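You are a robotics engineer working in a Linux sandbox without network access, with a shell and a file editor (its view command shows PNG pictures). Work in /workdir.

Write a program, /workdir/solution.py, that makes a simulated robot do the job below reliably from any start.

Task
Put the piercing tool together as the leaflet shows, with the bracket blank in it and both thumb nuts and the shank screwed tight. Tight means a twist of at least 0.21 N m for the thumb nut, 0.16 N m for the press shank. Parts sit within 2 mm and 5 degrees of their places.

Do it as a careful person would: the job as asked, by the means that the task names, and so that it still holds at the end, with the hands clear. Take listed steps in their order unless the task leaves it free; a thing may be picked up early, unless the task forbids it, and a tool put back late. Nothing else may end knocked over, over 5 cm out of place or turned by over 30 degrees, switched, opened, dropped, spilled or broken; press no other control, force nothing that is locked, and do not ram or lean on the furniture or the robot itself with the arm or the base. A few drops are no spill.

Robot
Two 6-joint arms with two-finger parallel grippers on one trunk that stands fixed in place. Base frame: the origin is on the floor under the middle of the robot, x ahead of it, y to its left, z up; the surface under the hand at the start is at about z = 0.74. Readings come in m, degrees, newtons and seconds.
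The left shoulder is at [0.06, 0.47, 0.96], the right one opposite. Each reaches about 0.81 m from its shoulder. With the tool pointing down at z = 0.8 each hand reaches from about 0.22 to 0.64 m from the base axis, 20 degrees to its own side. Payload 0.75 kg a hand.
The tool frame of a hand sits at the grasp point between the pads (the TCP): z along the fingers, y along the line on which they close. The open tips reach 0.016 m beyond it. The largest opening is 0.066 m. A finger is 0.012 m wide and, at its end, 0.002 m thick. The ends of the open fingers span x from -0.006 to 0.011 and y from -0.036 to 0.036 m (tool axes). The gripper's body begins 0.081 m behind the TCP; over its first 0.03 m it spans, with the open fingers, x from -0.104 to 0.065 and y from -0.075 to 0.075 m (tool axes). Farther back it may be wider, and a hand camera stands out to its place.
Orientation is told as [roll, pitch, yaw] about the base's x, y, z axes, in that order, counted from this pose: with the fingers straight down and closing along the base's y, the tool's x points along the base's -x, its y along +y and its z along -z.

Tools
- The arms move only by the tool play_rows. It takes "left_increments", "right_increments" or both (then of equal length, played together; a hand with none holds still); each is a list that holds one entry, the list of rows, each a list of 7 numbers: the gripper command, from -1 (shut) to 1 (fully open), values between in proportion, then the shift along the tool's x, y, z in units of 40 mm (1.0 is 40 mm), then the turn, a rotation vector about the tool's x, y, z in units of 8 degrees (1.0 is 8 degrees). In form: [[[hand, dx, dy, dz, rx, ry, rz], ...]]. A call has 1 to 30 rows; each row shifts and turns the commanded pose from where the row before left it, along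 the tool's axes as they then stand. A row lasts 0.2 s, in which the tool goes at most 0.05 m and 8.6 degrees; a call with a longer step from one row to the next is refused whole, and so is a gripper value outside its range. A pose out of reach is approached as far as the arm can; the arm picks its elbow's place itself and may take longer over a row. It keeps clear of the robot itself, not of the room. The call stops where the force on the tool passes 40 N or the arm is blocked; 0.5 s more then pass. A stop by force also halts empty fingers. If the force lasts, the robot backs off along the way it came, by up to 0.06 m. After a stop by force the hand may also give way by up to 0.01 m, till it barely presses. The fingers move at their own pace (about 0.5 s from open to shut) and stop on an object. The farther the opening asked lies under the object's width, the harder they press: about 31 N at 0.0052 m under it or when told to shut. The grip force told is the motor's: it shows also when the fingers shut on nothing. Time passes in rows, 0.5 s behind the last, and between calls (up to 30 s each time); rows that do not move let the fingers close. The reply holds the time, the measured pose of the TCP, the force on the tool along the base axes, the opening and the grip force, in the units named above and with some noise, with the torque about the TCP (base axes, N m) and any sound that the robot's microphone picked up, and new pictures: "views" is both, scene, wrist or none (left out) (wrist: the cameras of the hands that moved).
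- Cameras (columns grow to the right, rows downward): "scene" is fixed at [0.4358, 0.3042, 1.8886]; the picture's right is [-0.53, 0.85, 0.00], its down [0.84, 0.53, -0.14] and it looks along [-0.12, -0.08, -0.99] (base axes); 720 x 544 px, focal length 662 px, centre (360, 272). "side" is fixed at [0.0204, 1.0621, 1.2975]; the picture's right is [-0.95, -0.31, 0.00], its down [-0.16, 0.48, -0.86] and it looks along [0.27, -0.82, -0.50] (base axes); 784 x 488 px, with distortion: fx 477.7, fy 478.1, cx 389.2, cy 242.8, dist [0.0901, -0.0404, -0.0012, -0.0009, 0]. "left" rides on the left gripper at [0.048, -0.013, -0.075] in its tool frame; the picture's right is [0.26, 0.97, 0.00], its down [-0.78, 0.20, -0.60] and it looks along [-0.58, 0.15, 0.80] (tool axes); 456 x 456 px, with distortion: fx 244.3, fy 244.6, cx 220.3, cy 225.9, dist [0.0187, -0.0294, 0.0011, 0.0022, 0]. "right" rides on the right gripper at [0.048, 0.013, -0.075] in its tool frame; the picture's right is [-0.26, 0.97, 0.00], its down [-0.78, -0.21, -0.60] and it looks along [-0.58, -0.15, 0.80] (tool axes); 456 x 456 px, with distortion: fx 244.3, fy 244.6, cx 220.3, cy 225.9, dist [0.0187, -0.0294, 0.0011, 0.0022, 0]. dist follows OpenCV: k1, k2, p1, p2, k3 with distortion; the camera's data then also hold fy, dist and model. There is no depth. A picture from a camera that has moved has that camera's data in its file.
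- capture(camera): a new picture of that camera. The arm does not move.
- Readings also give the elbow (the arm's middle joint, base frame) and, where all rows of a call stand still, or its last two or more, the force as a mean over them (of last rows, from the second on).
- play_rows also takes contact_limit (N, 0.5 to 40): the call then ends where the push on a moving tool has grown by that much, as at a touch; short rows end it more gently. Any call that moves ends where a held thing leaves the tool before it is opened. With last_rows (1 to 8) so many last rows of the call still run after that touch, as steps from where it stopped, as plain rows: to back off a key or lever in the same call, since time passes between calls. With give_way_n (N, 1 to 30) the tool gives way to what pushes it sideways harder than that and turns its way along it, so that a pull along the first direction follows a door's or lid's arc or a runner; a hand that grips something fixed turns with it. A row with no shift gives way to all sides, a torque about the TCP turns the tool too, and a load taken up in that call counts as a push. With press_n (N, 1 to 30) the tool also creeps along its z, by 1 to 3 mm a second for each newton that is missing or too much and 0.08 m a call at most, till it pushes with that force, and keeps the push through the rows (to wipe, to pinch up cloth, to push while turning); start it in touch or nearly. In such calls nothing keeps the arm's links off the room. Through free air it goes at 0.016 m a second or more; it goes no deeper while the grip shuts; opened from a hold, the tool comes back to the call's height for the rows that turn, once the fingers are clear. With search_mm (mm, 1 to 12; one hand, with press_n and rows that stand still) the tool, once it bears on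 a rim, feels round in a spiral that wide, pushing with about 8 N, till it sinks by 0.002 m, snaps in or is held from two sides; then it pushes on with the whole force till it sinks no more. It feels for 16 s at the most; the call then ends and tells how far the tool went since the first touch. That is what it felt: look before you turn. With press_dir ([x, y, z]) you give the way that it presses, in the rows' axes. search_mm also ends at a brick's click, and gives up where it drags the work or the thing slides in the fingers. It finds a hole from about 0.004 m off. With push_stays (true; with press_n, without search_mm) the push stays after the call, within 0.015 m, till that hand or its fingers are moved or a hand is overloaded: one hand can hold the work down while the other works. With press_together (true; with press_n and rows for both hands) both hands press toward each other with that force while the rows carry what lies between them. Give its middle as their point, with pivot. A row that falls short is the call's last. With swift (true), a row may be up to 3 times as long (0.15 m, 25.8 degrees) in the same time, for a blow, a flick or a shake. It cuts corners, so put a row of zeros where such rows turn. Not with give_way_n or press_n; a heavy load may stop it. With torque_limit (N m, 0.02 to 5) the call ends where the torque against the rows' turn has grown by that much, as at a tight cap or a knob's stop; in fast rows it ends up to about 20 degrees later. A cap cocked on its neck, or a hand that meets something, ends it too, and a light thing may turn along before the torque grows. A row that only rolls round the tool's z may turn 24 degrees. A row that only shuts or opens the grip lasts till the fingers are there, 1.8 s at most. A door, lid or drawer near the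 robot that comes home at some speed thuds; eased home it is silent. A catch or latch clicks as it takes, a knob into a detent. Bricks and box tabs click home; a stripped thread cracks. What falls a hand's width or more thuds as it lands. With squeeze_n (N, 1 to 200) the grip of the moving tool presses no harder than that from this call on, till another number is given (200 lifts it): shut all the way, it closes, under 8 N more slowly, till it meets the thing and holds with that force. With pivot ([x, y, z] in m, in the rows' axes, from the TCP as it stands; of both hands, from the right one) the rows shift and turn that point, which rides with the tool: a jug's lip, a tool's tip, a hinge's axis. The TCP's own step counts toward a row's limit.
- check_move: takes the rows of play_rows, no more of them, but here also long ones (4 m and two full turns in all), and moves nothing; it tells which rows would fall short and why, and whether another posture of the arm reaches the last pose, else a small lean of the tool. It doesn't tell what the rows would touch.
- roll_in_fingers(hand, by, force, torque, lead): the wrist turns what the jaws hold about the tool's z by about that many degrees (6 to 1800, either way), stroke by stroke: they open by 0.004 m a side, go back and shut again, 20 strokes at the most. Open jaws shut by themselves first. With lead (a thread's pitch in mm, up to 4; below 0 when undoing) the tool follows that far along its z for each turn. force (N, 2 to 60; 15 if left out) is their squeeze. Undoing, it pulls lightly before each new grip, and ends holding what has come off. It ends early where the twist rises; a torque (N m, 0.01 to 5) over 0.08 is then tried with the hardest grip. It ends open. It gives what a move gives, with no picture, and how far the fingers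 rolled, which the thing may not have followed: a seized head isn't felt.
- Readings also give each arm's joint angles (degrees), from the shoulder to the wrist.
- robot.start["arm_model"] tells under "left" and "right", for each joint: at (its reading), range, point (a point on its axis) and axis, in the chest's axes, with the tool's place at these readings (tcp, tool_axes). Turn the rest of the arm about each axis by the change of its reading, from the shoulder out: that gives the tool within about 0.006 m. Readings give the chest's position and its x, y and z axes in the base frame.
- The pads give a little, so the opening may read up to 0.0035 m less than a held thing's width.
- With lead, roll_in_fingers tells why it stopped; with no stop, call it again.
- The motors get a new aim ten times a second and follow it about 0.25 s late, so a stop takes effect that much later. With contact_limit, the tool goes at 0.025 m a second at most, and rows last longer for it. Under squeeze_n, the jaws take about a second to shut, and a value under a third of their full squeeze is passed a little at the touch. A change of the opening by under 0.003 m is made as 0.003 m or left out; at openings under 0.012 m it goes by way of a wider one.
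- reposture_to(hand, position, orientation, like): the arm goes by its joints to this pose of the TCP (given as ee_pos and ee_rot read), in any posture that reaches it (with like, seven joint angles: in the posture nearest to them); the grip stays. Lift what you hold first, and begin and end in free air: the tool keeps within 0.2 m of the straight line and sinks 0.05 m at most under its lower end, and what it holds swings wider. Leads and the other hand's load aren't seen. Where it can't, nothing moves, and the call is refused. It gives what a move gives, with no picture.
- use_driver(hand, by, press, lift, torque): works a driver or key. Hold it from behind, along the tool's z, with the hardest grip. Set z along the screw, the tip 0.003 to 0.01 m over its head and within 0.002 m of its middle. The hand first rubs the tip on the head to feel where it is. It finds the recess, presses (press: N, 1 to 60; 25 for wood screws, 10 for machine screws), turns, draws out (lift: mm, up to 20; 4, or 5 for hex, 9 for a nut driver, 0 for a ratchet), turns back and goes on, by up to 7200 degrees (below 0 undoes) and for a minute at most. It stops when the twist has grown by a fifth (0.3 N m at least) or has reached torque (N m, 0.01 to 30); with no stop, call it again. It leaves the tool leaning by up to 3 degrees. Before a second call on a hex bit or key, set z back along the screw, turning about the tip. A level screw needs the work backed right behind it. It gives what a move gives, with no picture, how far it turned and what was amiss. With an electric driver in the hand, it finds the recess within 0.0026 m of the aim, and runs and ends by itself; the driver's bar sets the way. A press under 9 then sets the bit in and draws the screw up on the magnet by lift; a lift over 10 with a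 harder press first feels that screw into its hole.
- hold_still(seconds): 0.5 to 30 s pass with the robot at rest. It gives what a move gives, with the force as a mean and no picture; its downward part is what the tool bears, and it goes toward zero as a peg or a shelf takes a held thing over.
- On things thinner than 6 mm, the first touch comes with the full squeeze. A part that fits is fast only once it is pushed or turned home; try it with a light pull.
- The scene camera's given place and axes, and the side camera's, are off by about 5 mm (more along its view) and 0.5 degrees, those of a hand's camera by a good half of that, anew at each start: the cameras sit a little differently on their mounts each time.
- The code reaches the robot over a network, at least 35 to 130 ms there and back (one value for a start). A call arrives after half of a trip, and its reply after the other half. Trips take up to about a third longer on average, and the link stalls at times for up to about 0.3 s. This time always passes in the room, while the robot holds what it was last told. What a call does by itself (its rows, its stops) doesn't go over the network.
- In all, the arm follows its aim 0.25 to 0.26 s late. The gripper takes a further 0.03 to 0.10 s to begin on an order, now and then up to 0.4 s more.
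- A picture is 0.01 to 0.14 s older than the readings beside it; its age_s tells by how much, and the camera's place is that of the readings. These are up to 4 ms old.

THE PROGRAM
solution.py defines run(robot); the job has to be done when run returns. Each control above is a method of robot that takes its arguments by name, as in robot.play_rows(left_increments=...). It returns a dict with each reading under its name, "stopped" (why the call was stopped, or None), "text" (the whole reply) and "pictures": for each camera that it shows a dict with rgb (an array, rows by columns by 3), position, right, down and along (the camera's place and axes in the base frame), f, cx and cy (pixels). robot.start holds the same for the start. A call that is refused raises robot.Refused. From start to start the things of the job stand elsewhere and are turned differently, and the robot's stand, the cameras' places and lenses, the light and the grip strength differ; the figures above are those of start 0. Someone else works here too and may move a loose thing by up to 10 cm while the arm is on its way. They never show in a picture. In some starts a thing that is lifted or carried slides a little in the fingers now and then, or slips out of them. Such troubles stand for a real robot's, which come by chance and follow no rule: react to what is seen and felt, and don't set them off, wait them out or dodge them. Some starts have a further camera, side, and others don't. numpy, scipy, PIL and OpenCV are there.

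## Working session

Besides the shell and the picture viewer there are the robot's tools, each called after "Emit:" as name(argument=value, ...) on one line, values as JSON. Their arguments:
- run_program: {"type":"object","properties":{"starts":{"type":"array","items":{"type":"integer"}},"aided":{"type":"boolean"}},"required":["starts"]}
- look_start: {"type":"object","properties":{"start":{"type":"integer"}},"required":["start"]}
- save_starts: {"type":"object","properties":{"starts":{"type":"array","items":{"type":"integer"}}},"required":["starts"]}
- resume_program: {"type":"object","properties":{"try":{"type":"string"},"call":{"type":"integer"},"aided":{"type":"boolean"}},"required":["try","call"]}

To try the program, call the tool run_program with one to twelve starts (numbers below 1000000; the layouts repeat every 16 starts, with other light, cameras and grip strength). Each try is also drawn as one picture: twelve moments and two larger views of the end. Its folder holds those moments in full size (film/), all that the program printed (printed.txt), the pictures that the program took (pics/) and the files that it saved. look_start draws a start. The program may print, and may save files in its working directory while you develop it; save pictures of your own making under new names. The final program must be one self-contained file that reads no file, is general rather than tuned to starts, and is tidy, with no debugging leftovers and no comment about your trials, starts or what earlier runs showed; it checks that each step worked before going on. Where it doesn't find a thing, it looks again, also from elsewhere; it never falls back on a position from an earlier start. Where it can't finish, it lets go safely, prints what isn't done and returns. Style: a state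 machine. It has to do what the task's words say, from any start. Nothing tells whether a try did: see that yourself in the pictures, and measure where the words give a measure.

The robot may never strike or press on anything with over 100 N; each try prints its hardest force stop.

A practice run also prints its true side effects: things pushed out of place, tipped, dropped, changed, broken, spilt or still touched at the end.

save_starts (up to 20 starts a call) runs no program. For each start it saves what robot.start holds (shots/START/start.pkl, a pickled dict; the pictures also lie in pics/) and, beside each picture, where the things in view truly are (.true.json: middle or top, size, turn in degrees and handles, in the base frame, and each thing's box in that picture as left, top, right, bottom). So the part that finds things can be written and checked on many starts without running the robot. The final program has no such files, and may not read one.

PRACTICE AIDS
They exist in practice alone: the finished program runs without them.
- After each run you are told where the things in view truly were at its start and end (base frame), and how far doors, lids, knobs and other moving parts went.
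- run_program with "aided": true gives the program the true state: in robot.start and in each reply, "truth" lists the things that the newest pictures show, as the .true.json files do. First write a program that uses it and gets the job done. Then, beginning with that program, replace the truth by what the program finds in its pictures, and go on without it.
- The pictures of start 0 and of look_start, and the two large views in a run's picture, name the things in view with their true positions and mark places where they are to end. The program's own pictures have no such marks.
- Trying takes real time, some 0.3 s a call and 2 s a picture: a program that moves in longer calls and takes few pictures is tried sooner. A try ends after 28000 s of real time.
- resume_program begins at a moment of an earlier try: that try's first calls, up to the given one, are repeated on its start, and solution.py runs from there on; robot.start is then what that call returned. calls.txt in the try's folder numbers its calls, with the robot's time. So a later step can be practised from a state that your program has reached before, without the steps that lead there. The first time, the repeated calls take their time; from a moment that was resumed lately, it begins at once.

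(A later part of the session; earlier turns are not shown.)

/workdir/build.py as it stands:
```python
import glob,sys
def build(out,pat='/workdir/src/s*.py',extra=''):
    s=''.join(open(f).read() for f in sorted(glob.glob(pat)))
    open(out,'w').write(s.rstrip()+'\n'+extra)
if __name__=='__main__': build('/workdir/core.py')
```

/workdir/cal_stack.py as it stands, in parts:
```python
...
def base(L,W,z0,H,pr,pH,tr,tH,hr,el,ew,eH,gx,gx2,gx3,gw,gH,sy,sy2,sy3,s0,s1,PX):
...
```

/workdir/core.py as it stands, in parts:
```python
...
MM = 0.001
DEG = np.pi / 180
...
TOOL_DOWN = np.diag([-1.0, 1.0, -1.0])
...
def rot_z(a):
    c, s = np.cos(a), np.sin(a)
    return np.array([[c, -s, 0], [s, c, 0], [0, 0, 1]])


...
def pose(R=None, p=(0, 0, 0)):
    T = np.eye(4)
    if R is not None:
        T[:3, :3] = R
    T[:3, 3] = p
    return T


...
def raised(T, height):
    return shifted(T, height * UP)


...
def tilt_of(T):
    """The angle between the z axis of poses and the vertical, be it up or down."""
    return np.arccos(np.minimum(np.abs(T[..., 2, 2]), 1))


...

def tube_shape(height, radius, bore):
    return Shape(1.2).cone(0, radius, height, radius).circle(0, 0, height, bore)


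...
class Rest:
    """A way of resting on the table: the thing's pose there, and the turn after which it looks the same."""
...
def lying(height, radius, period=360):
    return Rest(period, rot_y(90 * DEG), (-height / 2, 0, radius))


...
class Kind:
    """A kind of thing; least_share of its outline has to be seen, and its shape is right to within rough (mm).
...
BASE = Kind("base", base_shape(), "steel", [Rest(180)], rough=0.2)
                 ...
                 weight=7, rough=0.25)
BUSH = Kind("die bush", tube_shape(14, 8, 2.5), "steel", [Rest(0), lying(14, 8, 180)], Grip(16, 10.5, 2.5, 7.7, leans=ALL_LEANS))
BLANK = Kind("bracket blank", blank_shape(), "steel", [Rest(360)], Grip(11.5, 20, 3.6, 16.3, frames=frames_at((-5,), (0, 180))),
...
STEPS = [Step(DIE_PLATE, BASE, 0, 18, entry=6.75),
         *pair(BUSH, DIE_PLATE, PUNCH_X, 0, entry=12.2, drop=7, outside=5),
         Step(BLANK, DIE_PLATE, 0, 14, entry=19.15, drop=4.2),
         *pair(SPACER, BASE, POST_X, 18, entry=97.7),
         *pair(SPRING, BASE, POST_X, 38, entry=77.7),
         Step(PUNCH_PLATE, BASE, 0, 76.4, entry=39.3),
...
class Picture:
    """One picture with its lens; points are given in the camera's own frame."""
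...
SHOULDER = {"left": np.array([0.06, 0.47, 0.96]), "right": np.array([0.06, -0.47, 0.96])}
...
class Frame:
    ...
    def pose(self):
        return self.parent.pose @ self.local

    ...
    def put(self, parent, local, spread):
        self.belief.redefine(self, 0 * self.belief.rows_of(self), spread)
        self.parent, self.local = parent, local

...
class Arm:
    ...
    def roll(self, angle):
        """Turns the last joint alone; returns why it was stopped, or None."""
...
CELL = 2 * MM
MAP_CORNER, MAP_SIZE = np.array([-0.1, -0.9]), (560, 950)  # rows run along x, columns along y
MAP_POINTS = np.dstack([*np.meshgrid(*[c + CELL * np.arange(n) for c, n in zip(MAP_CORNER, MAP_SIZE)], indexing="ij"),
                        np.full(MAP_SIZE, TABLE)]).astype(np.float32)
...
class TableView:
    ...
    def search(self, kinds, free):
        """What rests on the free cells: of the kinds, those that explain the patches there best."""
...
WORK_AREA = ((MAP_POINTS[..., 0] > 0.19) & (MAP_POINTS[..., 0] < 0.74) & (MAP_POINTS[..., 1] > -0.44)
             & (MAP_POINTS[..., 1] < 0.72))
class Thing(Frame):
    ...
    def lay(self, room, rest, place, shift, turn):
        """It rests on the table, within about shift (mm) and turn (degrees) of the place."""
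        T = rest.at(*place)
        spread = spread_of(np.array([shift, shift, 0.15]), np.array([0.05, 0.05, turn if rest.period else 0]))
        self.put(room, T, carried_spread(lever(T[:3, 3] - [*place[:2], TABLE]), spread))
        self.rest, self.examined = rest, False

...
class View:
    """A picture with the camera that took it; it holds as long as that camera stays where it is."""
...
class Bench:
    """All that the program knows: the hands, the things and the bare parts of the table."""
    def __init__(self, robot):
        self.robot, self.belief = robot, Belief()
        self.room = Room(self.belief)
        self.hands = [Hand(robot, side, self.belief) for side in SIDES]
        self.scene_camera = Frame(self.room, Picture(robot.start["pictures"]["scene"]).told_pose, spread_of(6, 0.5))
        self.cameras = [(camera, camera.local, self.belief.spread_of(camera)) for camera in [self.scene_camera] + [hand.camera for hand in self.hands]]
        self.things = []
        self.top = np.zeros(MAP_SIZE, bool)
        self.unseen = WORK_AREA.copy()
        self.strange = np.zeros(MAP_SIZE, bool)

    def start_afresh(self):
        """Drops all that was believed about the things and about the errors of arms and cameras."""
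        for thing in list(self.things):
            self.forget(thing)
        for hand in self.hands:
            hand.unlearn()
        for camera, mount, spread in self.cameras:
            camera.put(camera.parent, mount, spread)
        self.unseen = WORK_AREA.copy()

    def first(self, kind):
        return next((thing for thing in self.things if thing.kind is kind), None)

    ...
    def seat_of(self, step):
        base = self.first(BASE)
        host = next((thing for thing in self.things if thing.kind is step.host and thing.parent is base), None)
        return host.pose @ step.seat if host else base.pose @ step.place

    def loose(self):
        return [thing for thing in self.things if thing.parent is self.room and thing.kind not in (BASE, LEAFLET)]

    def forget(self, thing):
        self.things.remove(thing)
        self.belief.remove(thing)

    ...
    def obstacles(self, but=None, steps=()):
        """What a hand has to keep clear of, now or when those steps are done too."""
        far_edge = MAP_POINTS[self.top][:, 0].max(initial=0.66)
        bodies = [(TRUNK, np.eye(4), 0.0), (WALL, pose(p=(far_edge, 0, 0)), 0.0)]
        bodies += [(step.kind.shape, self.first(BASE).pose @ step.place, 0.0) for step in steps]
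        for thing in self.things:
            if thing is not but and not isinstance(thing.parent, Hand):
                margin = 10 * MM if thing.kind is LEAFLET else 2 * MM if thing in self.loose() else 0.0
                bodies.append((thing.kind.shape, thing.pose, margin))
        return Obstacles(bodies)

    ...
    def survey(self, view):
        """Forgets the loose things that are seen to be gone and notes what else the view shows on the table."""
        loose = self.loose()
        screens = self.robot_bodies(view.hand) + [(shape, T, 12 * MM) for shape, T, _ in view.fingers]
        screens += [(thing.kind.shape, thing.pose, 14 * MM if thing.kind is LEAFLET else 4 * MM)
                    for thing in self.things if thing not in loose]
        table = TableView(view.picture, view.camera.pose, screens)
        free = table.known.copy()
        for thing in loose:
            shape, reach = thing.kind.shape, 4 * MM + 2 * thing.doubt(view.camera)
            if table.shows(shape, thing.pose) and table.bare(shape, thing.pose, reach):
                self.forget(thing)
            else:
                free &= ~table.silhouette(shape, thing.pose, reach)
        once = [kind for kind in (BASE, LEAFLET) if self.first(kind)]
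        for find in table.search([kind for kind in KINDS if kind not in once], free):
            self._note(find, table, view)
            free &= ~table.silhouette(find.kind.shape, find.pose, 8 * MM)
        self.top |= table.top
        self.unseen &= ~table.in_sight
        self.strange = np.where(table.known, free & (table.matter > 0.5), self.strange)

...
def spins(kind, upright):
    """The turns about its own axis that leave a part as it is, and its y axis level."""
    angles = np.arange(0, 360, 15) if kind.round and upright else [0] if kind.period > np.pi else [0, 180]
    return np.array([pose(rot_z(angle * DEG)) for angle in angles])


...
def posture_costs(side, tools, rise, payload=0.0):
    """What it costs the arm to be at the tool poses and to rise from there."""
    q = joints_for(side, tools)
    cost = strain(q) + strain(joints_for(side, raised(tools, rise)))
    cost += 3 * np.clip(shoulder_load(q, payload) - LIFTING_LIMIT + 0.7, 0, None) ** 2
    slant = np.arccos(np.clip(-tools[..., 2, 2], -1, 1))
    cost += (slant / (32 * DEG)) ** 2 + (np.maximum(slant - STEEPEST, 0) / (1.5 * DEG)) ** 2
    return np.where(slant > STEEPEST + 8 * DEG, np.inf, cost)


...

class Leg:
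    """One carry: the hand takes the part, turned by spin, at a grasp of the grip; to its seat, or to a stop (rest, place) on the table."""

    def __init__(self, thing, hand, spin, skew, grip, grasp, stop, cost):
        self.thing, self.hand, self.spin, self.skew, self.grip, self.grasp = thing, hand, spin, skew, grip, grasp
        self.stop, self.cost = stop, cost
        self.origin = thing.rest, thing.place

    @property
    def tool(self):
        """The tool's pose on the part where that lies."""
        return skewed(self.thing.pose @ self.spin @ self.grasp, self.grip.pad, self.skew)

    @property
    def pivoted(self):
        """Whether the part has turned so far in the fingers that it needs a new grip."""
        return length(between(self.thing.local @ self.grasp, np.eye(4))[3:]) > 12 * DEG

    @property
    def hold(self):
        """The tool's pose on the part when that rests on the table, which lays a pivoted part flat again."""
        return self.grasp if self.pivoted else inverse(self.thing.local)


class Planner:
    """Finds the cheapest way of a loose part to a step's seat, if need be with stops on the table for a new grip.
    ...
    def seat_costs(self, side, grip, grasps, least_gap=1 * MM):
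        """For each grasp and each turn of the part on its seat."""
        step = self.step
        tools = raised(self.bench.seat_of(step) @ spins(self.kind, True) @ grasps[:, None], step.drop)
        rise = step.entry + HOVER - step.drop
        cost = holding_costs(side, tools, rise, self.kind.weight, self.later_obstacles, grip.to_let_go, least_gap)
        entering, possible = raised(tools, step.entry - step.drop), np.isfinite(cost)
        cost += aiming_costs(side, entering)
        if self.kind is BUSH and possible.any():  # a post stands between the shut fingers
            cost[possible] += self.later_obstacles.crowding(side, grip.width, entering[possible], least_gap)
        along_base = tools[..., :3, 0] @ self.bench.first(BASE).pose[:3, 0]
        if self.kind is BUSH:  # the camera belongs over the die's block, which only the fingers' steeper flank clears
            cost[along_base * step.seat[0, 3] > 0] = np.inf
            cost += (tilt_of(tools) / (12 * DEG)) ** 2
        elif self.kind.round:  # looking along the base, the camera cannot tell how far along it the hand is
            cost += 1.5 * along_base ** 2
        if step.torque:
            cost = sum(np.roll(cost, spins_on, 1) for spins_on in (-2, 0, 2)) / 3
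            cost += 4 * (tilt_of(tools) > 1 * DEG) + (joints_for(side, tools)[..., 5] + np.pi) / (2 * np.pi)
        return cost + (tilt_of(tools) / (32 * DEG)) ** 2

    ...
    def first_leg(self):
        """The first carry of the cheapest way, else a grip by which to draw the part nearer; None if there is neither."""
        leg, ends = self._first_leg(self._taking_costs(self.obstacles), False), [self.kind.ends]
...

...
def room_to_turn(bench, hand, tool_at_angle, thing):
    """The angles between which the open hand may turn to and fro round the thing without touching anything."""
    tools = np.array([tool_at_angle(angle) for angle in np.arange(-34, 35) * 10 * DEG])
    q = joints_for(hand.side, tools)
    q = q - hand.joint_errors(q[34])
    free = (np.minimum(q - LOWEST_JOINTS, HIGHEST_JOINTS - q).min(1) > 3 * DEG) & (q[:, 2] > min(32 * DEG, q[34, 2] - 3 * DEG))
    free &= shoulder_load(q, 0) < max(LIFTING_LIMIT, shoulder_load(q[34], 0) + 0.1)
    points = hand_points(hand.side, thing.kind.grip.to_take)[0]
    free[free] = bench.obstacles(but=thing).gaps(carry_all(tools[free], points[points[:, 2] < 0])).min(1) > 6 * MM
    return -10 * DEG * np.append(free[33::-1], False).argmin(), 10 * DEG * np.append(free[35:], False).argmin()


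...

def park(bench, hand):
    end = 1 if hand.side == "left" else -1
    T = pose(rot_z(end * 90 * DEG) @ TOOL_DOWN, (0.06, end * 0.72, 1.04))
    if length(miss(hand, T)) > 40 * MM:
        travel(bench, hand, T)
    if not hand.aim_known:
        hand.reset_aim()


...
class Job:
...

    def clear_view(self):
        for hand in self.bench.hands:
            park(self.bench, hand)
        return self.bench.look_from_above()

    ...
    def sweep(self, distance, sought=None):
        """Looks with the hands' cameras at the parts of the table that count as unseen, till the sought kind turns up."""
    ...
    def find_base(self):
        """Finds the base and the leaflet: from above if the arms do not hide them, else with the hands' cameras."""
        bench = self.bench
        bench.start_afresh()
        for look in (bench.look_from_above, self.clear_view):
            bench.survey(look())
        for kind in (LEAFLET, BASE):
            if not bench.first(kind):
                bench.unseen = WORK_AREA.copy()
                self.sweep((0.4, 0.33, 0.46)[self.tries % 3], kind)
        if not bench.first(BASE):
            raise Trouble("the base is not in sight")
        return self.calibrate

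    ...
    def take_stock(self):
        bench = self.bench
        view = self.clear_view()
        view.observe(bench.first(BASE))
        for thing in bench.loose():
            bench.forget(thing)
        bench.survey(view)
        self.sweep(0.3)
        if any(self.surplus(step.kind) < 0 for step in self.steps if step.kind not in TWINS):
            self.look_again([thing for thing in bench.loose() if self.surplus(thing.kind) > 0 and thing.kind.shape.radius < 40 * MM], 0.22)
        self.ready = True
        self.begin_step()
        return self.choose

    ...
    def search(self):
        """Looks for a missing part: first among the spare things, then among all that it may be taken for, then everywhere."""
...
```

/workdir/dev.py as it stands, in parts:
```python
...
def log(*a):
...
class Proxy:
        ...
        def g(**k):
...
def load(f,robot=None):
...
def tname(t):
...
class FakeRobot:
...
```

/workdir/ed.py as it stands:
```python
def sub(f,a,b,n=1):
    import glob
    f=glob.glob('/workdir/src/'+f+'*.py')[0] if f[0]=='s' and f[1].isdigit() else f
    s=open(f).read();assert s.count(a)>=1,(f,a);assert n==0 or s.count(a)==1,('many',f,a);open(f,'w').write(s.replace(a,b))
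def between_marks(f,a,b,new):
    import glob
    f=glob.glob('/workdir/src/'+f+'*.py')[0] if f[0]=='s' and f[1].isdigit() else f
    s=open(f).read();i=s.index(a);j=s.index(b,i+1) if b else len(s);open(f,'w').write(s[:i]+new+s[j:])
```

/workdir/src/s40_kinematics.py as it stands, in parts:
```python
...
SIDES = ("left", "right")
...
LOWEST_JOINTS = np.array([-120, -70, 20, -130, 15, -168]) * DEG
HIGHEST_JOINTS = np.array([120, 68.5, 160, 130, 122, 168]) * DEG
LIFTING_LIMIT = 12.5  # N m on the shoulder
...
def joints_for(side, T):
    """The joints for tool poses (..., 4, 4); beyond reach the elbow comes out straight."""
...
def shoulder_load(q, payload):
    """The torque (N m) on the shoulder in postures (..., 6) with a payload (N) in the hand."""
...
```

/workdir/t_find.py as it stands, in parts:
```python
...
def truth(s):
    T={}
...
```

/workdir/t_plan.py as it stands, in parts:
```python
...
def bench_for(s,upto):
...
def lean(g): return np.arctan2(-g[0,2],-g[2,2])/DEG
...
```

```bash
cd /workdir && cat src/s40_kinematics.py src/s42_body.py && sed -n 120,200p dev.py && cat > e1.py <<'EOF'
from ed import *
sub('s65','''            cost = sum(np.roll(cost, spins_on, 1) for spins_on in (-2, 0, 2)) / 3
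            cost += 4 * (tilt_of(tools) > 1 * DEG) + (joints_for(side, tools)[..., 5] + np.pi) / (2 * np.pi)
''','''            q = joints_for(side, tools)
            free = np.isfinite(cost) & at_ease(q)
            ahead, behind = (np.cumprod([np.roll(free, way * k, 1) for k in range(1, 9)], 0).sum(0) for way in (1, -1))
            cost += 9 / (1 + ahead) + 36 / (2 + ahead + behind) - 3  # short strokes are slow, and a short first one may miss the thread
            cost += 4 * (tilt_of(tools) > 1 * DEG) + (q[..., 5] + np.pi) / (2 * np.pi)
''')
sub('s65','''class Leg:''','''def at_ease(q, least_bend=32 * DEG, most_load=LIFTING_LIMIT):
    """Whether the arm can turn a screw with its joints at q."""
    within_limits = np.minimum(q - LOWEST_JOINTS, HIGHEST_JOINTS - q).min(-1) > 3 * DEG
    return within_limits & (q[..., 2] > least_bend) & (shoulder_load(q, 0) < most_load)


class Leg:''')
sub('s70','''    free = (np.minimum(q - LOWEST_JOINTS, HIGHEST_JOINTS - q).min(1) > 3 * DEG) & (q[:, 2] > min(32 * DEG, q[34, 2] - 3 * DEG))
    free &= shoulder_load(q, 0) < max(LIFTING_LIMIT, shoulder_load(q[34], 0) + 0.1)
''','''    free = at_ease(q) | at_ease(q, q[34, 2] - 3 * DEG, shoulder_load(q[34], 0) + 0.1)
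''')
EOF
python e1.py && cat > t_x.py <<'EOF'
from t_plan import *
for s in (2,14,6,10,3,0):
  for i in (12,13,14):
    b=bench_for(s,i);st=STEPS[i];t=[t for t in b.loose() if t.kind is st.kind][0];g=st.kind.grip
    if s==14: base=b.first(BASE);base.lay(b.room,base.rest,(.436,.005,-90*DEG),1,1)
    p=Planner(b,t,st);o=[]
    for side in SIDES:
        c=p.seat_costs(side,g,g.tools)
        for k in np.argsort(c.min(1))[:3]:
            if not np.isfinite(c[k].min()): continue
            j=c[k].argmin();h=b.hands[SIDES.index(side)]
            r=room_to_turn(b,h,lambda a:raised(b.seat_of(st)@spins(st.kind,True)[j]@pose(rot_z(-a)),.0035)@g.tools[k],t)
            o.append((c[k].min(),'%s%.0f:c%.1f %.0f..%.0f'%(side[0],lean(g.tools[k]),c[k].min(),r[0]/DEG,r[1]/DEG)))
    l=p.first_leg()
    print(s,st.name[:5],' | '.join(x[1] for x in sorted(o)[:4]),'=>',l and '%s%.0f c%.1f %s'%(l.hand.side[0],lean(l.grasp),l.cost,'stop'*bool(l.stop)))
EOF
python t_x.py
```

```text
# ------------------------------------------------------------------ kinematics

SIDES = ("left", "right")
SHOULDER = {"left": np.array([0.06, 0.47, 0.96]), "right": np.array([0.06, -0.47, 0.96])}
UPPER_ARM, FOREARM, HAND = np.array([0.06, 0.0, 0.3]), 0.3, 0.1997
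ELBOW_STRAIGHT = np.arctan2(UPPER_ARM[0], UPPER_ARM[2])
LOWEST_JOINTS = np.array([-120, -70, 20, -130, 15, -168]) * DEG
HIGHEST_JOINTS = np.array([120, 68.5, 160, 130, 122, 168]) * DEG
LIFTING_LIMIT = 12.5  # N m on the shoulder


def chain(side, q):
    """The tool's pose at the joints q, with a point on each joint's axis and the axes."""
    waist = rot_z(q[0])
    upper = waist @ rot_y(q[1])
    fore = upper @ rot_y(q[2])
    rolled = fore @ rot_z(q[3])
    R = rolled @ rot_y(q[4]) @ rot_z(q[5])
    shoulder = SHOULDER[side]
    elbow = shoulder + upper @ UPPER_ARM
    wrist = elbow + FOREARM * fore[:, 2]
    return (pose(R, wrist + HAND * R[:, 2]), np.array([shoulder, shoulder, elbow, wrist, wrist, wrist]),
            np.array([UP, waist[:, 1], waist[:, 1], fore[:, 2], rolled[:, 1], R[:, 2]]))


def tool_at(side, q):
    return chain(side, q)[0]


def jacobian(side, q):
    T, points, axes = chain(side, q)
    return np.vstack([np.cross(axes, T[:3, 3] - points).T, axes.T])


def joints_for(side, T):
    """The joints for tool poses (..., 4, 4); beyond reach the elbow comes out straight."""
    R = T[..., :3, :3]
    wrist = T[..., :3, 3] - HAND * R[..., 2] - SHOULDER[side]
    upper = length(UPPER_ARM)
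    bend = np.arccos(np.clip(((wrist ** 2).sum(-1) - upper ** 2 - FOREARM ** 2) / (2 * upper * FOREARM), -1, 1))
    waist = np.arctan2(wrist[..., 1], wrist[..., 0])
    shoulder = (np.arctan2(np.hypot(wrist[..., 0], wrist[..., 1]), wrist[..., 2]) - ELBOW_STRAIGHT
                - np.arctan2(FOREARM * np.sin(bend), upper + FOREARM * np.cos(bend)))
    elbow = bend + ELBOW_STRAIGHT
    cw, sw, cp, sp = np.cos(waist), np.sin(waist), np.cos(shoulder + elbow), np.sin(shoulder + elbow)
    fore = np.stack([np.stack([cw * cp, sw * cp, -sp], -1), np.stack([-sw, cw, 0 * cw], -1),
                     np.stack([cw * sp, sw * sp, cp], -1)], -2)
    M = fore @ R
    return np.stack([waist, shoulder, elbow, np.arctan2(M[..., 1, 2], M[..., 0, 2]),
                     np.arccos(np.clip(M[..., 2, 2], -1, 1)), np.arctan2(M[..., 2, 1], -M[..., 2, 0])], -1)


def strain(q):
    """What a posture costs: little in the middle of the joints' ranges, infinity beyond them."""
    room = np.minimum(q - LOWEST_JOINTS, HIGHEST_JOINTS - q)
    comfort = np.array([10, 8, 20, 70, 25, 25]) * DEG
    return np.where(room.min(-1) < 0, np.inf, (np.clip(1 - room / comfort, 0, 1) ** 2).sum(-1))


def shoulder_load(q, payload):
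    """The torque (N m) on the shoulder in postures (..., 6) with a payload (N) in the hand."""
    _, shoulder, elbow, roll, pitch, _ = np.moveaxis(q, -1, 0)
    to_elbow = length(UPPER_ARM) * np.sin(shoulder + ELBOW_STRAIGHT)
    to_wrist = to_elbow + FOREARM * np.sin(shoulder + elbow)
    to_tool = to_wrist + HAND * (np.sin(shoulder + elbow) * np.cos(pitch) + np.cos(shoulder + elbow) * np.cos(roll) * np.sin(pitch))
    return 8.5 * (to_elbow + to_wrist) + (3.07 + payload) * to_tool


def gravity_load(side, q):
    """The torques (N m) that the arm's own weight puts on its joints."""
    T, points, axes = chain(side, q)
    shoulder, elbow, wrist = points[1:4]
    masses = ((0.79, shoulder + 0.75 * (elbow - shoulder), 2), (0.32, elbow + 0.35 * (wrist - elbow), 3),
              (0.41, elbow + 0.84 * (wrist - elbow), 4), (0.12, wrist + 0.047 * T[:3, 2], 5),
              (0.6, wrist + 0.095 * T[:3, 2] - 0.015 * T[:3, 0], 6))
    load = np.zeros(6)
    for mass, centre, carried_by in masses:
        arms = centre - points[:carried_by]
        load[:carried_by] += 9.81 * mass * (axes[:carried_by, 1] * arms[:, 0] - axes[:carried_by, 0] * arms[:, 1])
    return load


# ------------------------------------------------------------------ the robot's own body (mm)

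TRUNK = Shape(50).box(-330, 168, -640, 640, 775, 835)
HAND_BODY = Shape(50).box(-104, 65, -75, 75, -111, -81).box(-130, 45, -45, 45, -215, -111)


def arm_shape(side, q):
    """Rough solids round the links of an arm, in the base frame."""
    T, points, _ = chain(side, q)
    shape, cube = Shape(), 45 * (np.indices((2, 2, 2)).reshape(3, -1).T * 2 - 1)
    for a, b in ((points[0] - 0.1 * UP, points[0]), points[1:3], points[2:4]):
        shape.solid(np.vstack([a / MM + cube, b / MM + cube]))
    for corners, _ in HAND_BODY.solids + finger_shape(WIDEST).solids:
        shape.solid(carry(T, corners) / MM)
    return shape


def _(f,j,v):
    r=f(j,v);t=v.hand.held
    if G.truth:
        T=G.truth['things'] if isinstance(G.truth,dict) else G.truth
        c=[x for x in T if x['name']==t.kind.name and length(t.middle-x['centre'])<.04]
        ref=[(x,o) for x in T for o in j.bench.things if o.parent is j.bench.first(BASE) and o.kind in(PUNCH_PLATE,TOP_PLATE) and x['name']==o.kind.name]
        if c: log('   truth tilt',c[0]['tilt'],f'mine {tilt_of(t.pose)/DEG:.1f} err',(t.middle-c[0]['centre'])*1e3,*[('ref',(o.middle-x['centre'])*1e3) for x,o in ref[:1]])
    return r
@wrap(Bench,'note_touch')
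def _(f,b,t,h,g):
    log(f'   touch {t.kind.name} {g*1e3:.1f}');f(b,t,h,g)
def _print(*a):
    log('PRINT',*a);print(f'[{G.calls}]',' '.join(map(str,a))[:110])
core.print=_print
def go(robot,resume=None,until=None,first=None,hook=None):
    os.makedirs('w',exist_ok=True);G.log=open('log.txt','w');R=Proxy(robot)
    if resume:
        job,name,G.calls=load(resume,R);name=first or name
        for k,v in dict(ready=True,early_carries=0,giving_up=False,searches=0,strokes=0,pulls=0,stiff_strokes=0,angle=0,failures=[],misses=[],placed=None).items(): job.__dict__.setdefault(k,v)
        for h in job.bench.hands:
            if h.side+'_joint angles' in robot.start: h.note(robot.start)
    else: job,name=Job(R),'find_base'
    G.job=job;state=getattr(job,name)
    if hook: hook(job)
    try:
        while state:
            name=state.__name__;save((job,name,G.calls),f'w/c{G.calls}_{name}.pk')
            log('STATE',name,job.steps[0].name if job.steps else '',f'cpu {time.process_time():.0f}')
            if until and until(job,name): break
            state=job.advance(state) if hasattr(job,'advance') else state()
    except Exception as e:
        log('EXC',traceback.format_exc());print('EXC',repr(e)[:200],traceback.format_exc().split('\n')[-4].strip()[:90])
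    finally:
        flush();pickle.dump(G.rec,open('rec.pkl','wb'))
        print('end',name,job.steps[0].name if job.steps else 'ALL',f'calls {G.calls} t {G.t:.0f} cpu {time.process_time():.0f}')

class FakeRobot:
    is_robot=True;start=None
def view_at(run,n):
    """the job and the view as they were at picture n of a run"""
    job,side,d,png=load(f'/workdir/runs/{run}/w/v{n}.pk',FakeRobot());b=job.bench;d['rgb']=cv2.imdecode(png,1)
    return job,View(b,b.scene_camera if side=='scene' else b.hands[SIDES.index(side)].camera,Picture(d))
2 thumb r-20:c9.5 -60..70 | r-15:c9.5 -50..60 | r-26:c9.6 -60..70 | l-44:c25.7 -0..30 => r-15 c9.8 
2 thumb l-15:c8.5 -10..90 | l-26:c8.6 -30..100 | l-20:c8.8 -20..100 | r-44:c28.9 -0..20 => l-15 c8.8 
2 press l-38:c13.8 -10..70 | l-32:c13.9 -10..60 | r-38:c14.6 -10..70 | r-32:c14.9 -20..50 => r90 c23.4 stop
14 thumb r-0:c1.3 -190..130 | r-3:c5.3 -190..130 | r3:c5.4 -190..130 | l-32:c13.0 -10..60 => r-0 c1.3 
14 thumb l-0:c1.1 -110..210 | l3:c5.0 -120..210 | l6:c5.1 -120..210 | r-32:c15.2 -10..50 => r-0 c5.1 stop
14 press l-15:c7.3 -20..120 | l-20:c7.7 -20..120 | l-10:c7.8 -10..110 | r-20:c9.0 -10..120 => r38 c15.2 
6 thumb l-10:c6.4 -50..120 | l-15:c6.6 -50..120 | l-6:c6.7 -30..130 | r-20:c9.1 -10..120 => l-26 c8.7 
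6 thumb l-0:c0.8 -120..200 | l3:c4.8 -120..200 | l6:c4.9 -120..200 => l-0 c0.8 
6 press l-0:c1.0 -110..210 | l3:c4.9 -120..210 | l6:c5.0 -120..210 | r-32:c15.3 -10..50 => r-90 c22.4 stop
10 thumb r-0:c1.3 -200..120 | r-3:c5.3 -200..120 | r3:c5.3 -200..120 | l-15:c7.4 -10..130 => r-0 c1.8 
10 thumb l-0:c0.9 -110..210 | l3:c4.9 -110..210 | l10:c4.9 -120..210 | r-32:c15.2 -20..40 => l-0 c2.0 
10 press l-0:c1.0 -110..210 | l3:c5.0 -110..210 | l-3:c5.1 -110..210 | r-15:c9.2 -10..110 => r44 c9.3 stop
3 thumb l-0:c1.7 -110..210 | l-3:c5.5 -130..190 | l-6:c5.7 -90..160 | r38:c10.1 -10..40 => l-0 c1.7 
3 thumb l-0:c0.8 -120..200 | l3:c4.8 -130..200 | l6:c4.9 -130..200 => r-0 c4.8 stop
3 press l-0:c0.9 -120..200 | l3:c4.9 -120..200 | l-3:c4.9 -120..200 | r-38:c17.2 -10..40 => r44 c8.8 stop
0 thumb l-0:c1.0 -110..210 | l3:c5.0 -110..210 | l-3:c5.0 -110..210 | r-26:c10.7 -10..100 => l-0 c1.0 
0 thumb l-0:c0.8 -120..200 | l3:c4.8 -120..200 | l6:c4.8 -130..200 => r3 c4.9 stop
0 press l-0:c0.9 -110..210 | l3:c4.8 -120..210 | l6:c4.8 -120..210 | r-38:c19.2 -10..40 => l80 c13.1 stop
```

```bash
cd /workdir && cat > e1.py <<'EOF'
from ed import *
sub('s65','''            cost += 9 / (1 + ahead) + 36 / (2 + ahead + behind) - 3  # short strokes are slow, and a short first one may miss the thread
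''','''            cost += 12 / (1 + ahead) + 60 / (2 + ahead + behind) - 4.6  # short strokes are slow; a short first one may miss the thread
''')
sub('s70','''    free = at_ease(q) | at_ease(q, q[34, 2] - 3 * DEG, shoulder_load(q[34], 0) + 0.1)
''','''    free = at_ease(q, min(32 * DEG, q[34, 2] - 3 * DEG), max(LIFTING_LIMIT, shoulder_load(q[34], 0) + 0.1))
''')
# stances
sub('s70','''def park(bench, hand):
    end = 1 if hand.side == "left" else -1
    T = pose(rot_z(end * 90 * DEG) @ TOOL_DOWN, (0.06, end * 0.72, 1.04))
''','''def park(bench, hand, outward=90 * DEG):
    """Folds the arm and swings it so far out to its own side."""
    R = rot_z(outward if hand.side == "left" else -outward)
    T = pose(R @ TOOL_DOWN, SHOULDER[hand.side] + R @ [0.25, 0, 0.08])
''')
sub('s80','''    def clear_view(self):
        for hand in self.bench.hands:
            park(self.bench, hand)
''','''    def clear_view(self, outward=90 * DEG):
        for hand in self.bench.hands:
            park(self.bench, hand, outward)
''')
sub('s80','''        """Finds the base and the leaflet: from above if the arms do not hide them, else with the hands' cameras."""
        bench = self.bench
        bench.start_afresh()
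        for look in (bench.look_from_above, self.clear_view):
            bench.survey(look())
''','''        """Finds the base and the leaflet: from above, with the arms in one stance after another, else with the hands' cameras."""
        bench = self.bench
        for outward in (90 * DEG, 20 * DEG, 55 * DEG):
            view = self.clear_view(outward)
            bench.start_afresh()
            bench.survey(view)
            if bench.first(BASE):
                break
''')
sub('s80','''        for thing in bench.loose():
            bench.forget(thing)
        bench.survey(view)
        self.sweep(0.3)
''','''        bench.clear_map()
        bench.survey(view)
        self.sweep(0.3)
''')
sub('s60','''        self.things = []
        self.top = np.zeros(MAP_SIZE, bool)
        self.unseen = WORK_AREA.copy()
        self.strange = np.zeros(MAP_SIZE, bool)

    def start_afresh(self):
''','''        self.things = []
        self.clear_map()

    def clear_map(self):
        """Drops what was believed about the table's top and the loose things on it."""
        for thing in self.loose():
            self.forget(thing)
        self.top = np.zeros(MAP_SIZE, bool)
        self.unseen = WORK_AREA.copy()
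        self.strange = np.zeros(MAP_SIZE, bool)

    def start_afresh(self):
''')
sub('s60','''            camera.put(camera.parent, mount, spread)
        self.unseen = WORK_AREA.copy()
''','''            camera.put(camera.parent, mount, spread)
        self.clear_map()
''')
sub('s60','''        far_edge = MAP_POINTS[self.top][:, 0].max(initial=0.66)
''','''        widths = self.top.sum(1)
        far_edge = MAP_POINTS[widths > widths.max() / 2, 0, 0].max(initial=0.66) - 8 * MM
''')
sub('s60','''        loose = self.loose()
        screens = self.robot_bodies''','''        if not self.first(BASE):  # what was taken for loose things may be bits of it
            for thing in self.loose():
                self.forget(thing)
        loose = self.loose()
        screens = self.robot_bodies''')
EOF
python e1.py && python t_x.py | grep press && cat > t_y.py <<'EOF'
from t_plan import *
for s in range(16):
    d=pickle.load(open(f'shots/{s}/start.pkl','rb'));r=FakeRobot();r.start=d
    b=Bench(r);P=Picture(d['pictures']['scene']);b.survey(View(b,b.scene_camera,P))
    w=b.top.sum(1);ys=[-.3,0,.3,.6];e=[MAP_POINTS[b.top[:,int((y+.9)/CELL)],0,0].max(initial=0) for y in ys]
    L=[x['centre'] for x in truth(s) if x['name']=='leaflet'];mx=max(x['centre'][0] for x in truth(s) if x['name']!='leaflet')
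    print(s,'max %.0f robust %.0f'%(MAP_POINTS[b.top][:,0].max()*1e3,MAP_POINTS[w>w.max()/2,0,0].max()*1e3),np.array(e)*1e3,'leaflet',np.array(L)*1e3,'maxpart %.0f'%(mx*1e3),'cam',b.scene_camera.pose[:3,3]*1e3,'hands',np.array(d['left_ee_pos'])*1e3,np.array(d['right_ee_pos'])*1e3)
EOF
python t_y.py
```

```text
2 press l-38:c15.7 -10..70 | r-38:c16.5 -10..70 | l-32:c16.9 -10..60 | r-32:c17.9 -10..70 => r90 c28.8 stop
14 press l-15:c8.2 -20..120 | l-20:c8.6 -20..120 | l-10:c9.0 -10..110 | r-20:c10.0 -10..120 => r38 c16.1 
6 press l-0:c1.1 -130..190 | l3:c5.0 -120..210 | l6:c5.1 -120..210 | r-38:c17.9 -10..70 => r-90 c22.5 stop
10 press l-0:c1.1 -120..200 | l-3:c5.1 -120..200 | l3:c5.1 -120..200 | r-15:c10.4 -10..110 => r44 c9.4 stop
3 press l-0:c1.0 -120..200 | l3:c5.0 -120..200 | l-3:c5.0 -120..200 | r-38:c20.3 -10..40 => r44 c8.9 stop
0 press l-0:c1.0 -130..190 | l3:c4.9 -120..210 | l6:c4.9 -120..210 | r-44:c22.6 -0..60 => l80 c13.2 stop
0 max 692 robust 682 [650. 690. 684. 584.] leaflet [[613. 202. 883.]] maxpart 507 cam [ 436.2  304.  1894.3] hands [ 342.5  437.8 1050.6] [286.8   2.9 998. ]
1 max 712 robust 710 [712. 710. 708. 286.] leaflet [[614. 139. 883.]] maxpart 496 cam [  79.5   31.4 1898.8] hands [ 383.3  375.3 1061.4] [350.1 -26.2 997.2]
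2 max 850 robust 850 [848. 850. 850. 576.] leaflet [] maxpart 704 cam [ 633.6 -100.9 1869.1] hands [ 310.9  170.  1057.4] [ 335.1 -108.5  999.3]
3 max 746 robust 744 [742. 744. 746. 424.] leaflet [[664. 135. 883.]] maxpart 675 cam [ 243.2   37.  1886.2] hands [ 398.8  402.2 1081.7] [ 348.2  -50.9 1024.3]
4 max 782 robust 782 [782. 782. 782. 780.] leaflet [[719. 311. 883.]] maxpart 611 cam [ 464.4  295.1 1952.7] hands [ 317.8  311.7 1041.1] [286.6  13.9 997.5]
5 max 796 robust 794 [796. 794. 792. 620.] leaflet [[714. 155. 883.]] maxpart 587 cam [ 661.7  344.7 1933.2] hands [ 368.8  312.5 1080.8] [ 286.8  -26.7 1071.4]
6 max 754 robust 710 [754. 700. 614.   0.] leaflet [[640.  77. 883.]] maxpart 602 cam [   7.   -17.7 1908.9] hands [ 325.4  263.8 1108.4] [ 283.6  -52.5 1073.1]
7 max 798 robust 794 [790. 792. 796. 798.] leaflet [[719. 147. 883.]] maxpart 691 cam [ 603.8  110.8 1970.2] hands [ 431.1  389.5 1044.3] [349.7 -34.8 997.5]
8 max 742 robust 742 [742. 742. 740. 462.] leaflet [] maxpart 624 cam [  15.9 -245.7 1956.5] hands [ 313.5  276.7 1114.9] [ 397.9 -598.7  991.6]
9 max 746 robust 728 [746. 736. 722. 684.] leaflet [[664. 105. 883.]] maxpart 685 cam [ 541.9  158.6 1925.3] hands [ 345.7  235.7 1031.2] [ 271.8  -98.7 1054. ]
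10 max 690 robust 686 [684. 688. 690. 528.] leaflet [[586.  47. 883.]] maxpart 552 cam [ -84.3  -15.  1935.7] hands [ 372.4  396.  1072.3] [ 286.5  -24.1 1038. ]
11 max 800 robust 784 [800. 792. 774. 478.] leaflet [] maxpart 638 cam [ 500.   153.6 1979. ] hands [ 281.9  215.  1120.8] [ 287.3    1.  1026. ]
12 max 684 robust 682 [  0. 682. 684. 684.] leaflet [[586. 119. 883.]] maxpart 566 cam [ 489.8 1339.2 1643.1] hands [ 290.4  203.5 1130.4] [344.3 -72.  998.2]
13 max 694 robust 690 [688. 690. 692. 694.] leaflet [[616.  52. 883.]] maxpart 496 cam [ -98.3   40.2 1900.2] hands [ 333.6  117.  1042.7] [ 274.8  -89.6 1065.5]
14 max 724 robust 664 [724. 658. 526. 252.] leaflet [[666. -15. 883.]] maxpart 624 cam [  -3.3 -207.6 1885.1] hands [378.  177.9 999.4] [ 271.9  -97.6 1069.1]
15 max 744 robust 742 [742. 744. 744.   0.] leaflet [[613.  45. 883.]] maxpart 696 cam [  85.5    6.9 1894.7] hands [ 420.5  302.9 1052.1] [ 282.3  -56.8 1052.4]
```

```bash
cd /workdir && cat > e1.py <<'EOF'
from ed import *
sub('s60','widths > widths.max() / 2','widths > widths.max() / 3')
sub('s25','''def tube_shape''','''def tube_shape''')
sub('s27','''BUSH = Kind("die bush", tube_shape(14, 8, 2.5), "steel", [Rest(0), lying(14, 8, 180)]''','''BUSH = Kind("die bush", tube_shape(14, 7.88, 2.5), "steel", [Rest(0), lying(14, 8, 180)]''')
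EOF
python e1.py && cat > t_x.py <<'EOF'
from t_plan import *
for s in (14,2):
  for i in (14,):
    b=bench_for(s,i);st=STEPS[i];t=[t for t in b.loose() if t.kind is st.kind][0];g=st.kind.grip
    if s==14: base=b.first(BASE);base.lay(b.room,base.rest,(.436,.005,-90*DEG),1,1)
    p=Planner(b,t,st);o=[];print(tname(t))
    for side in SIDES:
        c=p.seat_costs(side,g,g.tools)
        for k in np.argsort(c.min(1))[:30]:
            if not np.isfinite(c[k].min()): continue
            j=c[k].argmin();h=b.hands[SIDES.index(side)]
            r=room_to_turn(b,h,lambda a:raised(b.seat_of(st)@spins(st.kind,True)[j]@pose(rot_z(-a)),.0035)@g.tools[k],t)
            o.append((c[k].min(),'%s%.0f:c%.1f %.0f..%.0f'%(side[0],lean(g.tools[k]),c[k].min(),r[0]/DEG,r[1]/DEG)))
    l=p.first_leg()
    print(s,st.name[:5],' | '.join(x[1] for x in sorted(o)[:22]),'=>',l and '%s%.0f c%.1f %s'%(l.hand.side[0],lean(l.grasp),l.cost,'stop'*bool(l.stop)))
EOF
python t_x.py; for r in 026_start* ; do :; done; grep -h -B12 "STATE release die bush" runs/02[467]_start*/log.txt | grep -E "move" | awk '{print}' | tail -0; python - <<'EOF'
import glob,re
# final approach of bush releases: z-off of last move before release
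for f in sorted(glob.glob('/workdir/runs/02[467]_start*/log.txt')):
    L=open(f).read().split('\n');o=[]
    for i,l in enumerate(L):
        if 'STATE release die bush' in l:
            m=[x for x in L[i-12:i] if ' move ' in x or 'STATE' in x]
            k=max(j for j,x in enumerate(m) if 'STATE' in x) if any('STATE' in x for x in m) else -1
            ok=next((x for x in L[i+1:i+80] if 'DONE' in x or 'STATE choose' in x),'')
            z=[re.search(r'off \[(.*?)\]',x).group(1).split()[2] for x in m[k+1:]]
            o.append(('ok ' if 'DONE' in ok else 'BAD ')+','.join(z))
    print(f.split('/')[-2],' | '.join(o))
EOF
```

```text
shank/(255,-132,40)
14 press l-15:c8.2 -20..120 | l-20:c8.6 -20..120 | l-10:c9.0 -10..110 | l-26:c9.4 -20..130 | l38:c9.7 -30..40 | r-20:c10.0 -10..120 | r-26:c10.6 -20..120 | l-32:c10.6 -20..130 | r38:c11.1 -20..40 | r-15:c11.2 -10..110 | r-32:c11.7 -20..130 | l-6:c12.0 -0..110 | r32:c12.0 -0..70 | r-10:c12.2 -30..70 | l-38:c12.6 -30..130 | l32:c12.7 -70..0 | r-38:c13.6 -20..130 | l26:c16.0 -0..70 | r20:c16.3 -10..50 | r26:c16.5 -10..50 | l15:c17.0 -0..50 | l20:c17.0 -10..50 => r38 c16.1 
shank/(396,-93,-124)
2 press l-38:c15.7 -10..70 | r-38:c16.5 -10..70 | l-32:c16.9 -10..60 | r-32:c17.9 -10..70 | l-44:c18.5 -0..90 | r-44:c19.2 -20..80 | l-26:c21.9 -0..60 | r38:c22.2 -0..30 | l38:c22.6 -0..30 | r44:c23.3 -10..30 | r-26:c23.5 -0..60 | l44:c23.6 -10..30 | l50:c24.7 -10..30 | r50:c25.1 -0..40 | l32:c26.3 -0..30 | r56:c27.0 -0..40 | l56:c27.1 -0..40 | r32:c28.8 -0..30 | l-50:c29.2 -10..30 | r-50:c29.8 -10..30 | l26:c31.0 -0..10 | r26:c32.3 -0..10 => r90 c28.8 stop
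024_start10 
024_start11 ok 1.5,2.9,4.3 | ok 
024_start12 
024_start13 ok  | ok 
024_start14 ok  | ok 
024_start2 
024_start3 
024_start5 ok  | ok 
024_start6 ok  | ok 
024_start7 ok 1.5,3.,4.3 | ok 
024_start8 ok 2.4,3.8,3.9,5.2 | ok 
024_start9 ok 1.9,3.5,4.9 | ok 
026_start16 ok 
026_start18 
026_start19 ok  | ok 
026_start23 ok  | ok 
026_start26 ok  | ok 
026_start28 
026_start29 ok  | ok 
026_start31 ok  | ok 
027_start16 BAD 
027_start17 ok  | ok 
027_start18 ok 2.2,3.6,4.9,6.2 | ok 
027_start20 ok  | ok 
027_start27 ok  | ok 
027_start28 
027_start30 ok  | BAD 1.5,3.,4.4
027_start34 ok 2.,3.5,5.,6.5 | ok 
```

```bash
cd /workdir && python - <<'EOF'
import glob,re
for f,which in (('027_start16',0),('027_start30',1),('027_start18',0),('024_start8',0),('027_start17',0)):
    L=open(f'runs/{f}/log.txt').read().split('\n')
    I=[i for i,l in enumerate(L) if 'STATE release die bush' in l][which]
    j=max(k for k in range(I) if 'STATE insert' in L[k])
    print('==',f)
    for l in L[j-3:I+1]: print(re.sub(r' b \[.*','',l)[:150])
EOF
```

```text
== 027_start16
[94 209s]    move l 0.9 off [-1.   1.   0.1  0.2  0.3  0. ] F [-1.5  0.6 -1. ]
[95 210s]    move l 1.4 off [-0.2 -0.6 -0.  -0.1 -0.   0. ] F [ 0.3 -0.4 -0.3]
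[96 211s]    move l 0.6 off [-0.1 -0.5 -0.  -0.1  0.  -0. ] F [ 1.7 -2.1 -0.6]
[96 211s] STATE insert die bush on the right cpu 24
[97 212s]    move l 3.1 off [-1.1  0.8 -1.3  0.4  0.2  0. ] F [-1.4  0.8  1.3]
[98 213s]    move l 2.2 off [-0.8  0.8  1.3  0.3  0.2  0. ] F [-4.6  3.9  6. ]
[99 214s]    move l 3.2 off [-0.7  0.7  2.9  0.2  0.2  0. ] F [-3.   2.3  6.9]
[100 216s]    move l 4.5 off [-0.6  0.5  3.9  0.1  0.1 -0.1] F [-3.8  3.3  9.1]
[101 217s]    move l 5.5 off [-0.1 -0.3  4.5 -0.  -0.  -0.1] F [-4.6  3.7  9.8]
[102 218s]    see102 die bush True 0.46 n118 d1.3 [-0.2 -0.1 -0.1 -0.   0.3  0. ]
[102 218s] STATE push_home die bush on the right cpu 24
[102 218s] STATE release die bush on the right cpu 24
== 027_start30
[236 500s]    move l 0.5 off [ 0.6 -0.2  0.  -0.1 -0.2  0.1] F [ 2.4 -1.3 -0.7]
[237 500s]    move l 0.7 off [ 0.6 -0.2  0.  -0.1 -0.2  0.1] F [ 2.3 -2.3 -0.7]
[238 501s]    move l 0.7 off [ 0.6 -0.2  0.  -0.1 -0.2  0.1] F [ 1.8 -1.3 -0.9]
[238 501s] STATE insert die bush on the left cpu 57
[239 502s]    move l 3.1 off [ 0.5  0.   1.  -0.1 -0.1  0.1] F [0.2 1.7 1.6]
[240 504s]    move l 4.0 off [-0.1  0.3 -0.4  0.1  0.1  0.1] F [-2.5  2.5  2.8]
[241 505s]    move l 1.5 off [-0.6 -0.1  1.6  0.2  0.3 -0.2] F [-2.   2.7  3.2]
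[242 506s]    move l 3.2 off [-0.5 -0.1  3.1 -0.1  0.1 -0.2] F [-3.5  4.2  4.4]
[243 508s]    move l 4.6 off [-0.4 -0.1  4.6 -0.1  0.1 -0.2] F [-4.2  4.4  5.5]
[244 509s]    move l 6.1 off [-0.3 -0.1  6.1 -0.1  0.  -0.2] F [-4.8  5.4  7.3]
[245 510s]    see245 die bush True 0.87 n108 d0.6 [ 0.5  0.1 -0.1 -0.   2.  -0. ]
[245 510s] STATE push_home die bush on the left cpu 57
[246 511s]    move l 1.6 off [-0.3 -0.   1.5 -0.   0.  -0.2] F [-3.8  4.1  2.8]
[247 513s]    move l 3.1 off [-0.2 -0.1  3.  -0.   0.  -0.2] F [-3.8  4.5  4.7]
[248 514s]    move l 4.5 off [-0.3  0.   4.4 -0.1 -0.  -0.2] F [-4.2  4.7  6.6]
[248 514s] STATE release die bush on the left cpu 57
== 027_start18
[174 323s]    move r 3.7 off [ 1.8 -0.3  2.7  0.2  0.  -0.6] F [-0.1 -2.3  1.5]
[175 324s]    move r 3.2 off [ 1.5 -0.3  2.2  0.2 -0.1 -0.1] F [ 1.8 -2.5  2.4]
[176 324s]    move r 2.7 off [ 1.2 -0.3  2.   0.1  0.  -0.1] F [ 3.1 -0.8  0.2]
[176 324s] STATE insert die bush on the right cpu 28
[177 326s]    move r 3.2 off [ 1.4 -0.9  1.2  0.1 -0.  -0.1] F [9.5 4.1 2.5]
[178 327s]    move r 4.5 off [ 1.4 -1.4  0.8 -0.2  0.  -0.1] F [ 0.2 -4.4  2.9]
[179 328s]    move r 4.3 off [ 1.6 -1.1  2.8 -0.3 -0.  -0.1] F [ 4.2 -1.3  1.5]
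[180 330s]    move r 4.7 off [ 1.5 -0.7  4.3 -0.3 -0.1 -0.1] F [5.3 0.2 1.9]
[181 331s]    move r 6.0 off [ 1.7 -0.8  5.6 -0.1  0.1 -0.1] F [ 0.5 -2.1  1.7]
[182 333s]    move r 7.3 off [ 1.7 -0.5  6.3 -0.  -0.1  0.2] F [5.7 1.4 8.7]
[183 335s]    move r 8.0 off [ 1.5 -0.5  7.5  0.1 -0.2  0.4] F [ 2.  -4.5 11.1]
[184 338s]    move r 9.2 off [ 1.5 -0.6  7.8 -0.   0.1  0.2] F [-1.4 -6.6 12.9]
[185 338s]    see185 die bush True 0.90 n115 d0.4 [-0.6 -0.   0.2 -0.2 -1.6 -0. ]
[185 338s] STATE push_home die bush on the right cpu 28
[186 340s]    move r 2.2 off [ 0.7 -0.5  2.2 -0.2 -0.1  0.3] F [5.4 2.8 2.9]
[187 341s]    move r 3.7 off [ 1.1 -0.4  3.6  0.  -0.   0.2] F [10.7  5.   1.1]
[188 342s]    move r 5.2 off [ 1.2 -0.6  4.9 -0.2  0.1  0.3] F [ 5.3 -0.1  3.3]
[189 344s]    move r 6.7 off [ 1.1 -0.8  6.2 -0.3 -0.2  0.3] F [ -7.4 -10.3   9.9]
[189 344s] STATE release die bush on the right cpu 28
== 024_start8
[404 593s]    move l 2.7 off [ 0.7  0.3 -0.1  0.1 -0.2  0.1] F [-2.4  1.3  1.1]
[405 594s]    move l 0.7 off [0.2 0.7 1.  0.3 0.1 0.1] F [-2.   2.8  0.7]
[406 595s]    move l 1.2 off [0.2 0.4 1.  0.2 0.  0.1] F [ 1.7 -1.7 -0.6]
[406 595s] STATE insert die bush on the right cpu 37
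[407 596s]    move l 3.1 off [ 0.1  0.2  0.   0.  -0.   0.2] F [-1.7  2.   1.8]
[408 597s]    move l 3.0 off [-0.  -0.6  1.6 -0.   0.2  0.3] F [ 1.7 -1.4  0.7]
[409 599s]    move l 4.7 off [-0.  -1.   2.2 -0.3 -0.   0.3] F [-2.1  3.1  3.3]
[410 600s]    move l 3.8 off [ 0.1 -1.1  3.4 -0.4 -0.1  0.3] F [-0.7 -0.2  7.7]
[411 602s]    move l 5.1 off [ 0.2 -1.2  4.8 -0.4 -0.1  0.3] F [-1.8  2.7  8.2]
[412 603s]    move l 6.5 off [ 0.5 -1.4  5.7 -0.5 -0.2  0.3] F [-2.   2.3  9.2]
[413 604s]    see413 die bush True 0.64 n121 d0.8 [-1.4  0.   0.   0.  -5.3  0. ]
[413 604s] STATE push_home die bush on the right cpu 38
[414 606s]    move l 3.0 off [ 0.5 -1.6  2.4 -0.  -0.1  0.4] F [ 0.7 -2.   3.6]
[415 607s]    move l 4.2 off [ 0.6 -1.6  3.8 -0.1  0.2  0.5] F [ 1.8 -2.   4.7]
[416 608s]    move l 5.6 off [ 0.5 -1.8  3.9 -0.3  0.   0.5] F [ 0.8 -1.6  4.2]
[417 610s]    move l 5.7 off [ 0.3 -1.8  5.2 -0.3 -0.2  0.4] F [-3.5  3.3  7.5]
[417 610s] STATE release die bush on the right cpu 38
== 027_start17
[107 208s]    move l 1.4 off [-0.6  0.5 -0.2  0.2  0.2  0. ] F [ 1.  -1.4  0.2]
[108 209s]    move l 0.8 off [-0.6  0.5  0.   0.2  0.2  0. ] F [ 0.  -1.  -0.6]
[109 210s]    move l 0.8 off [-0.   0.1  0.1 -0.   0.1  0. ] F [ 0.2 -0.5 -0.2]
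[109 210s] STATE insert die bush on the right cpu 21
[110 211s]    move l 3.0 off [-0.7  1.2 -1.5  0.4  0.2 -0. ] F [-1.6  2.   1.5]
[111 212s]    move l 1.9 off [-0.6  1.2  1.4  0.2  0.1 -0.1] F [ 1.5 -2.4  5.7]
[112 213s]    move l 3.4 off [ 0.6 -0.3  1.9 -0.3 -0.3 -0.1] F [-1.3 -0.4  2.5]
[113 214s]    move l 3.4 off [ 0.3 -0.5 -0.  -0.1 -0.1 -0.1] F [-2.8  2.5  0.7]
[114 215s]    see114 die bush True 0.83 n110 d0.4 [ 0.1  0.   0.6  0.1  2.3 -0. ]
[114 215s] STATE push_home die bush on the right cpu 22
[114 215s] STATE release die bush on the right cpu 22
```

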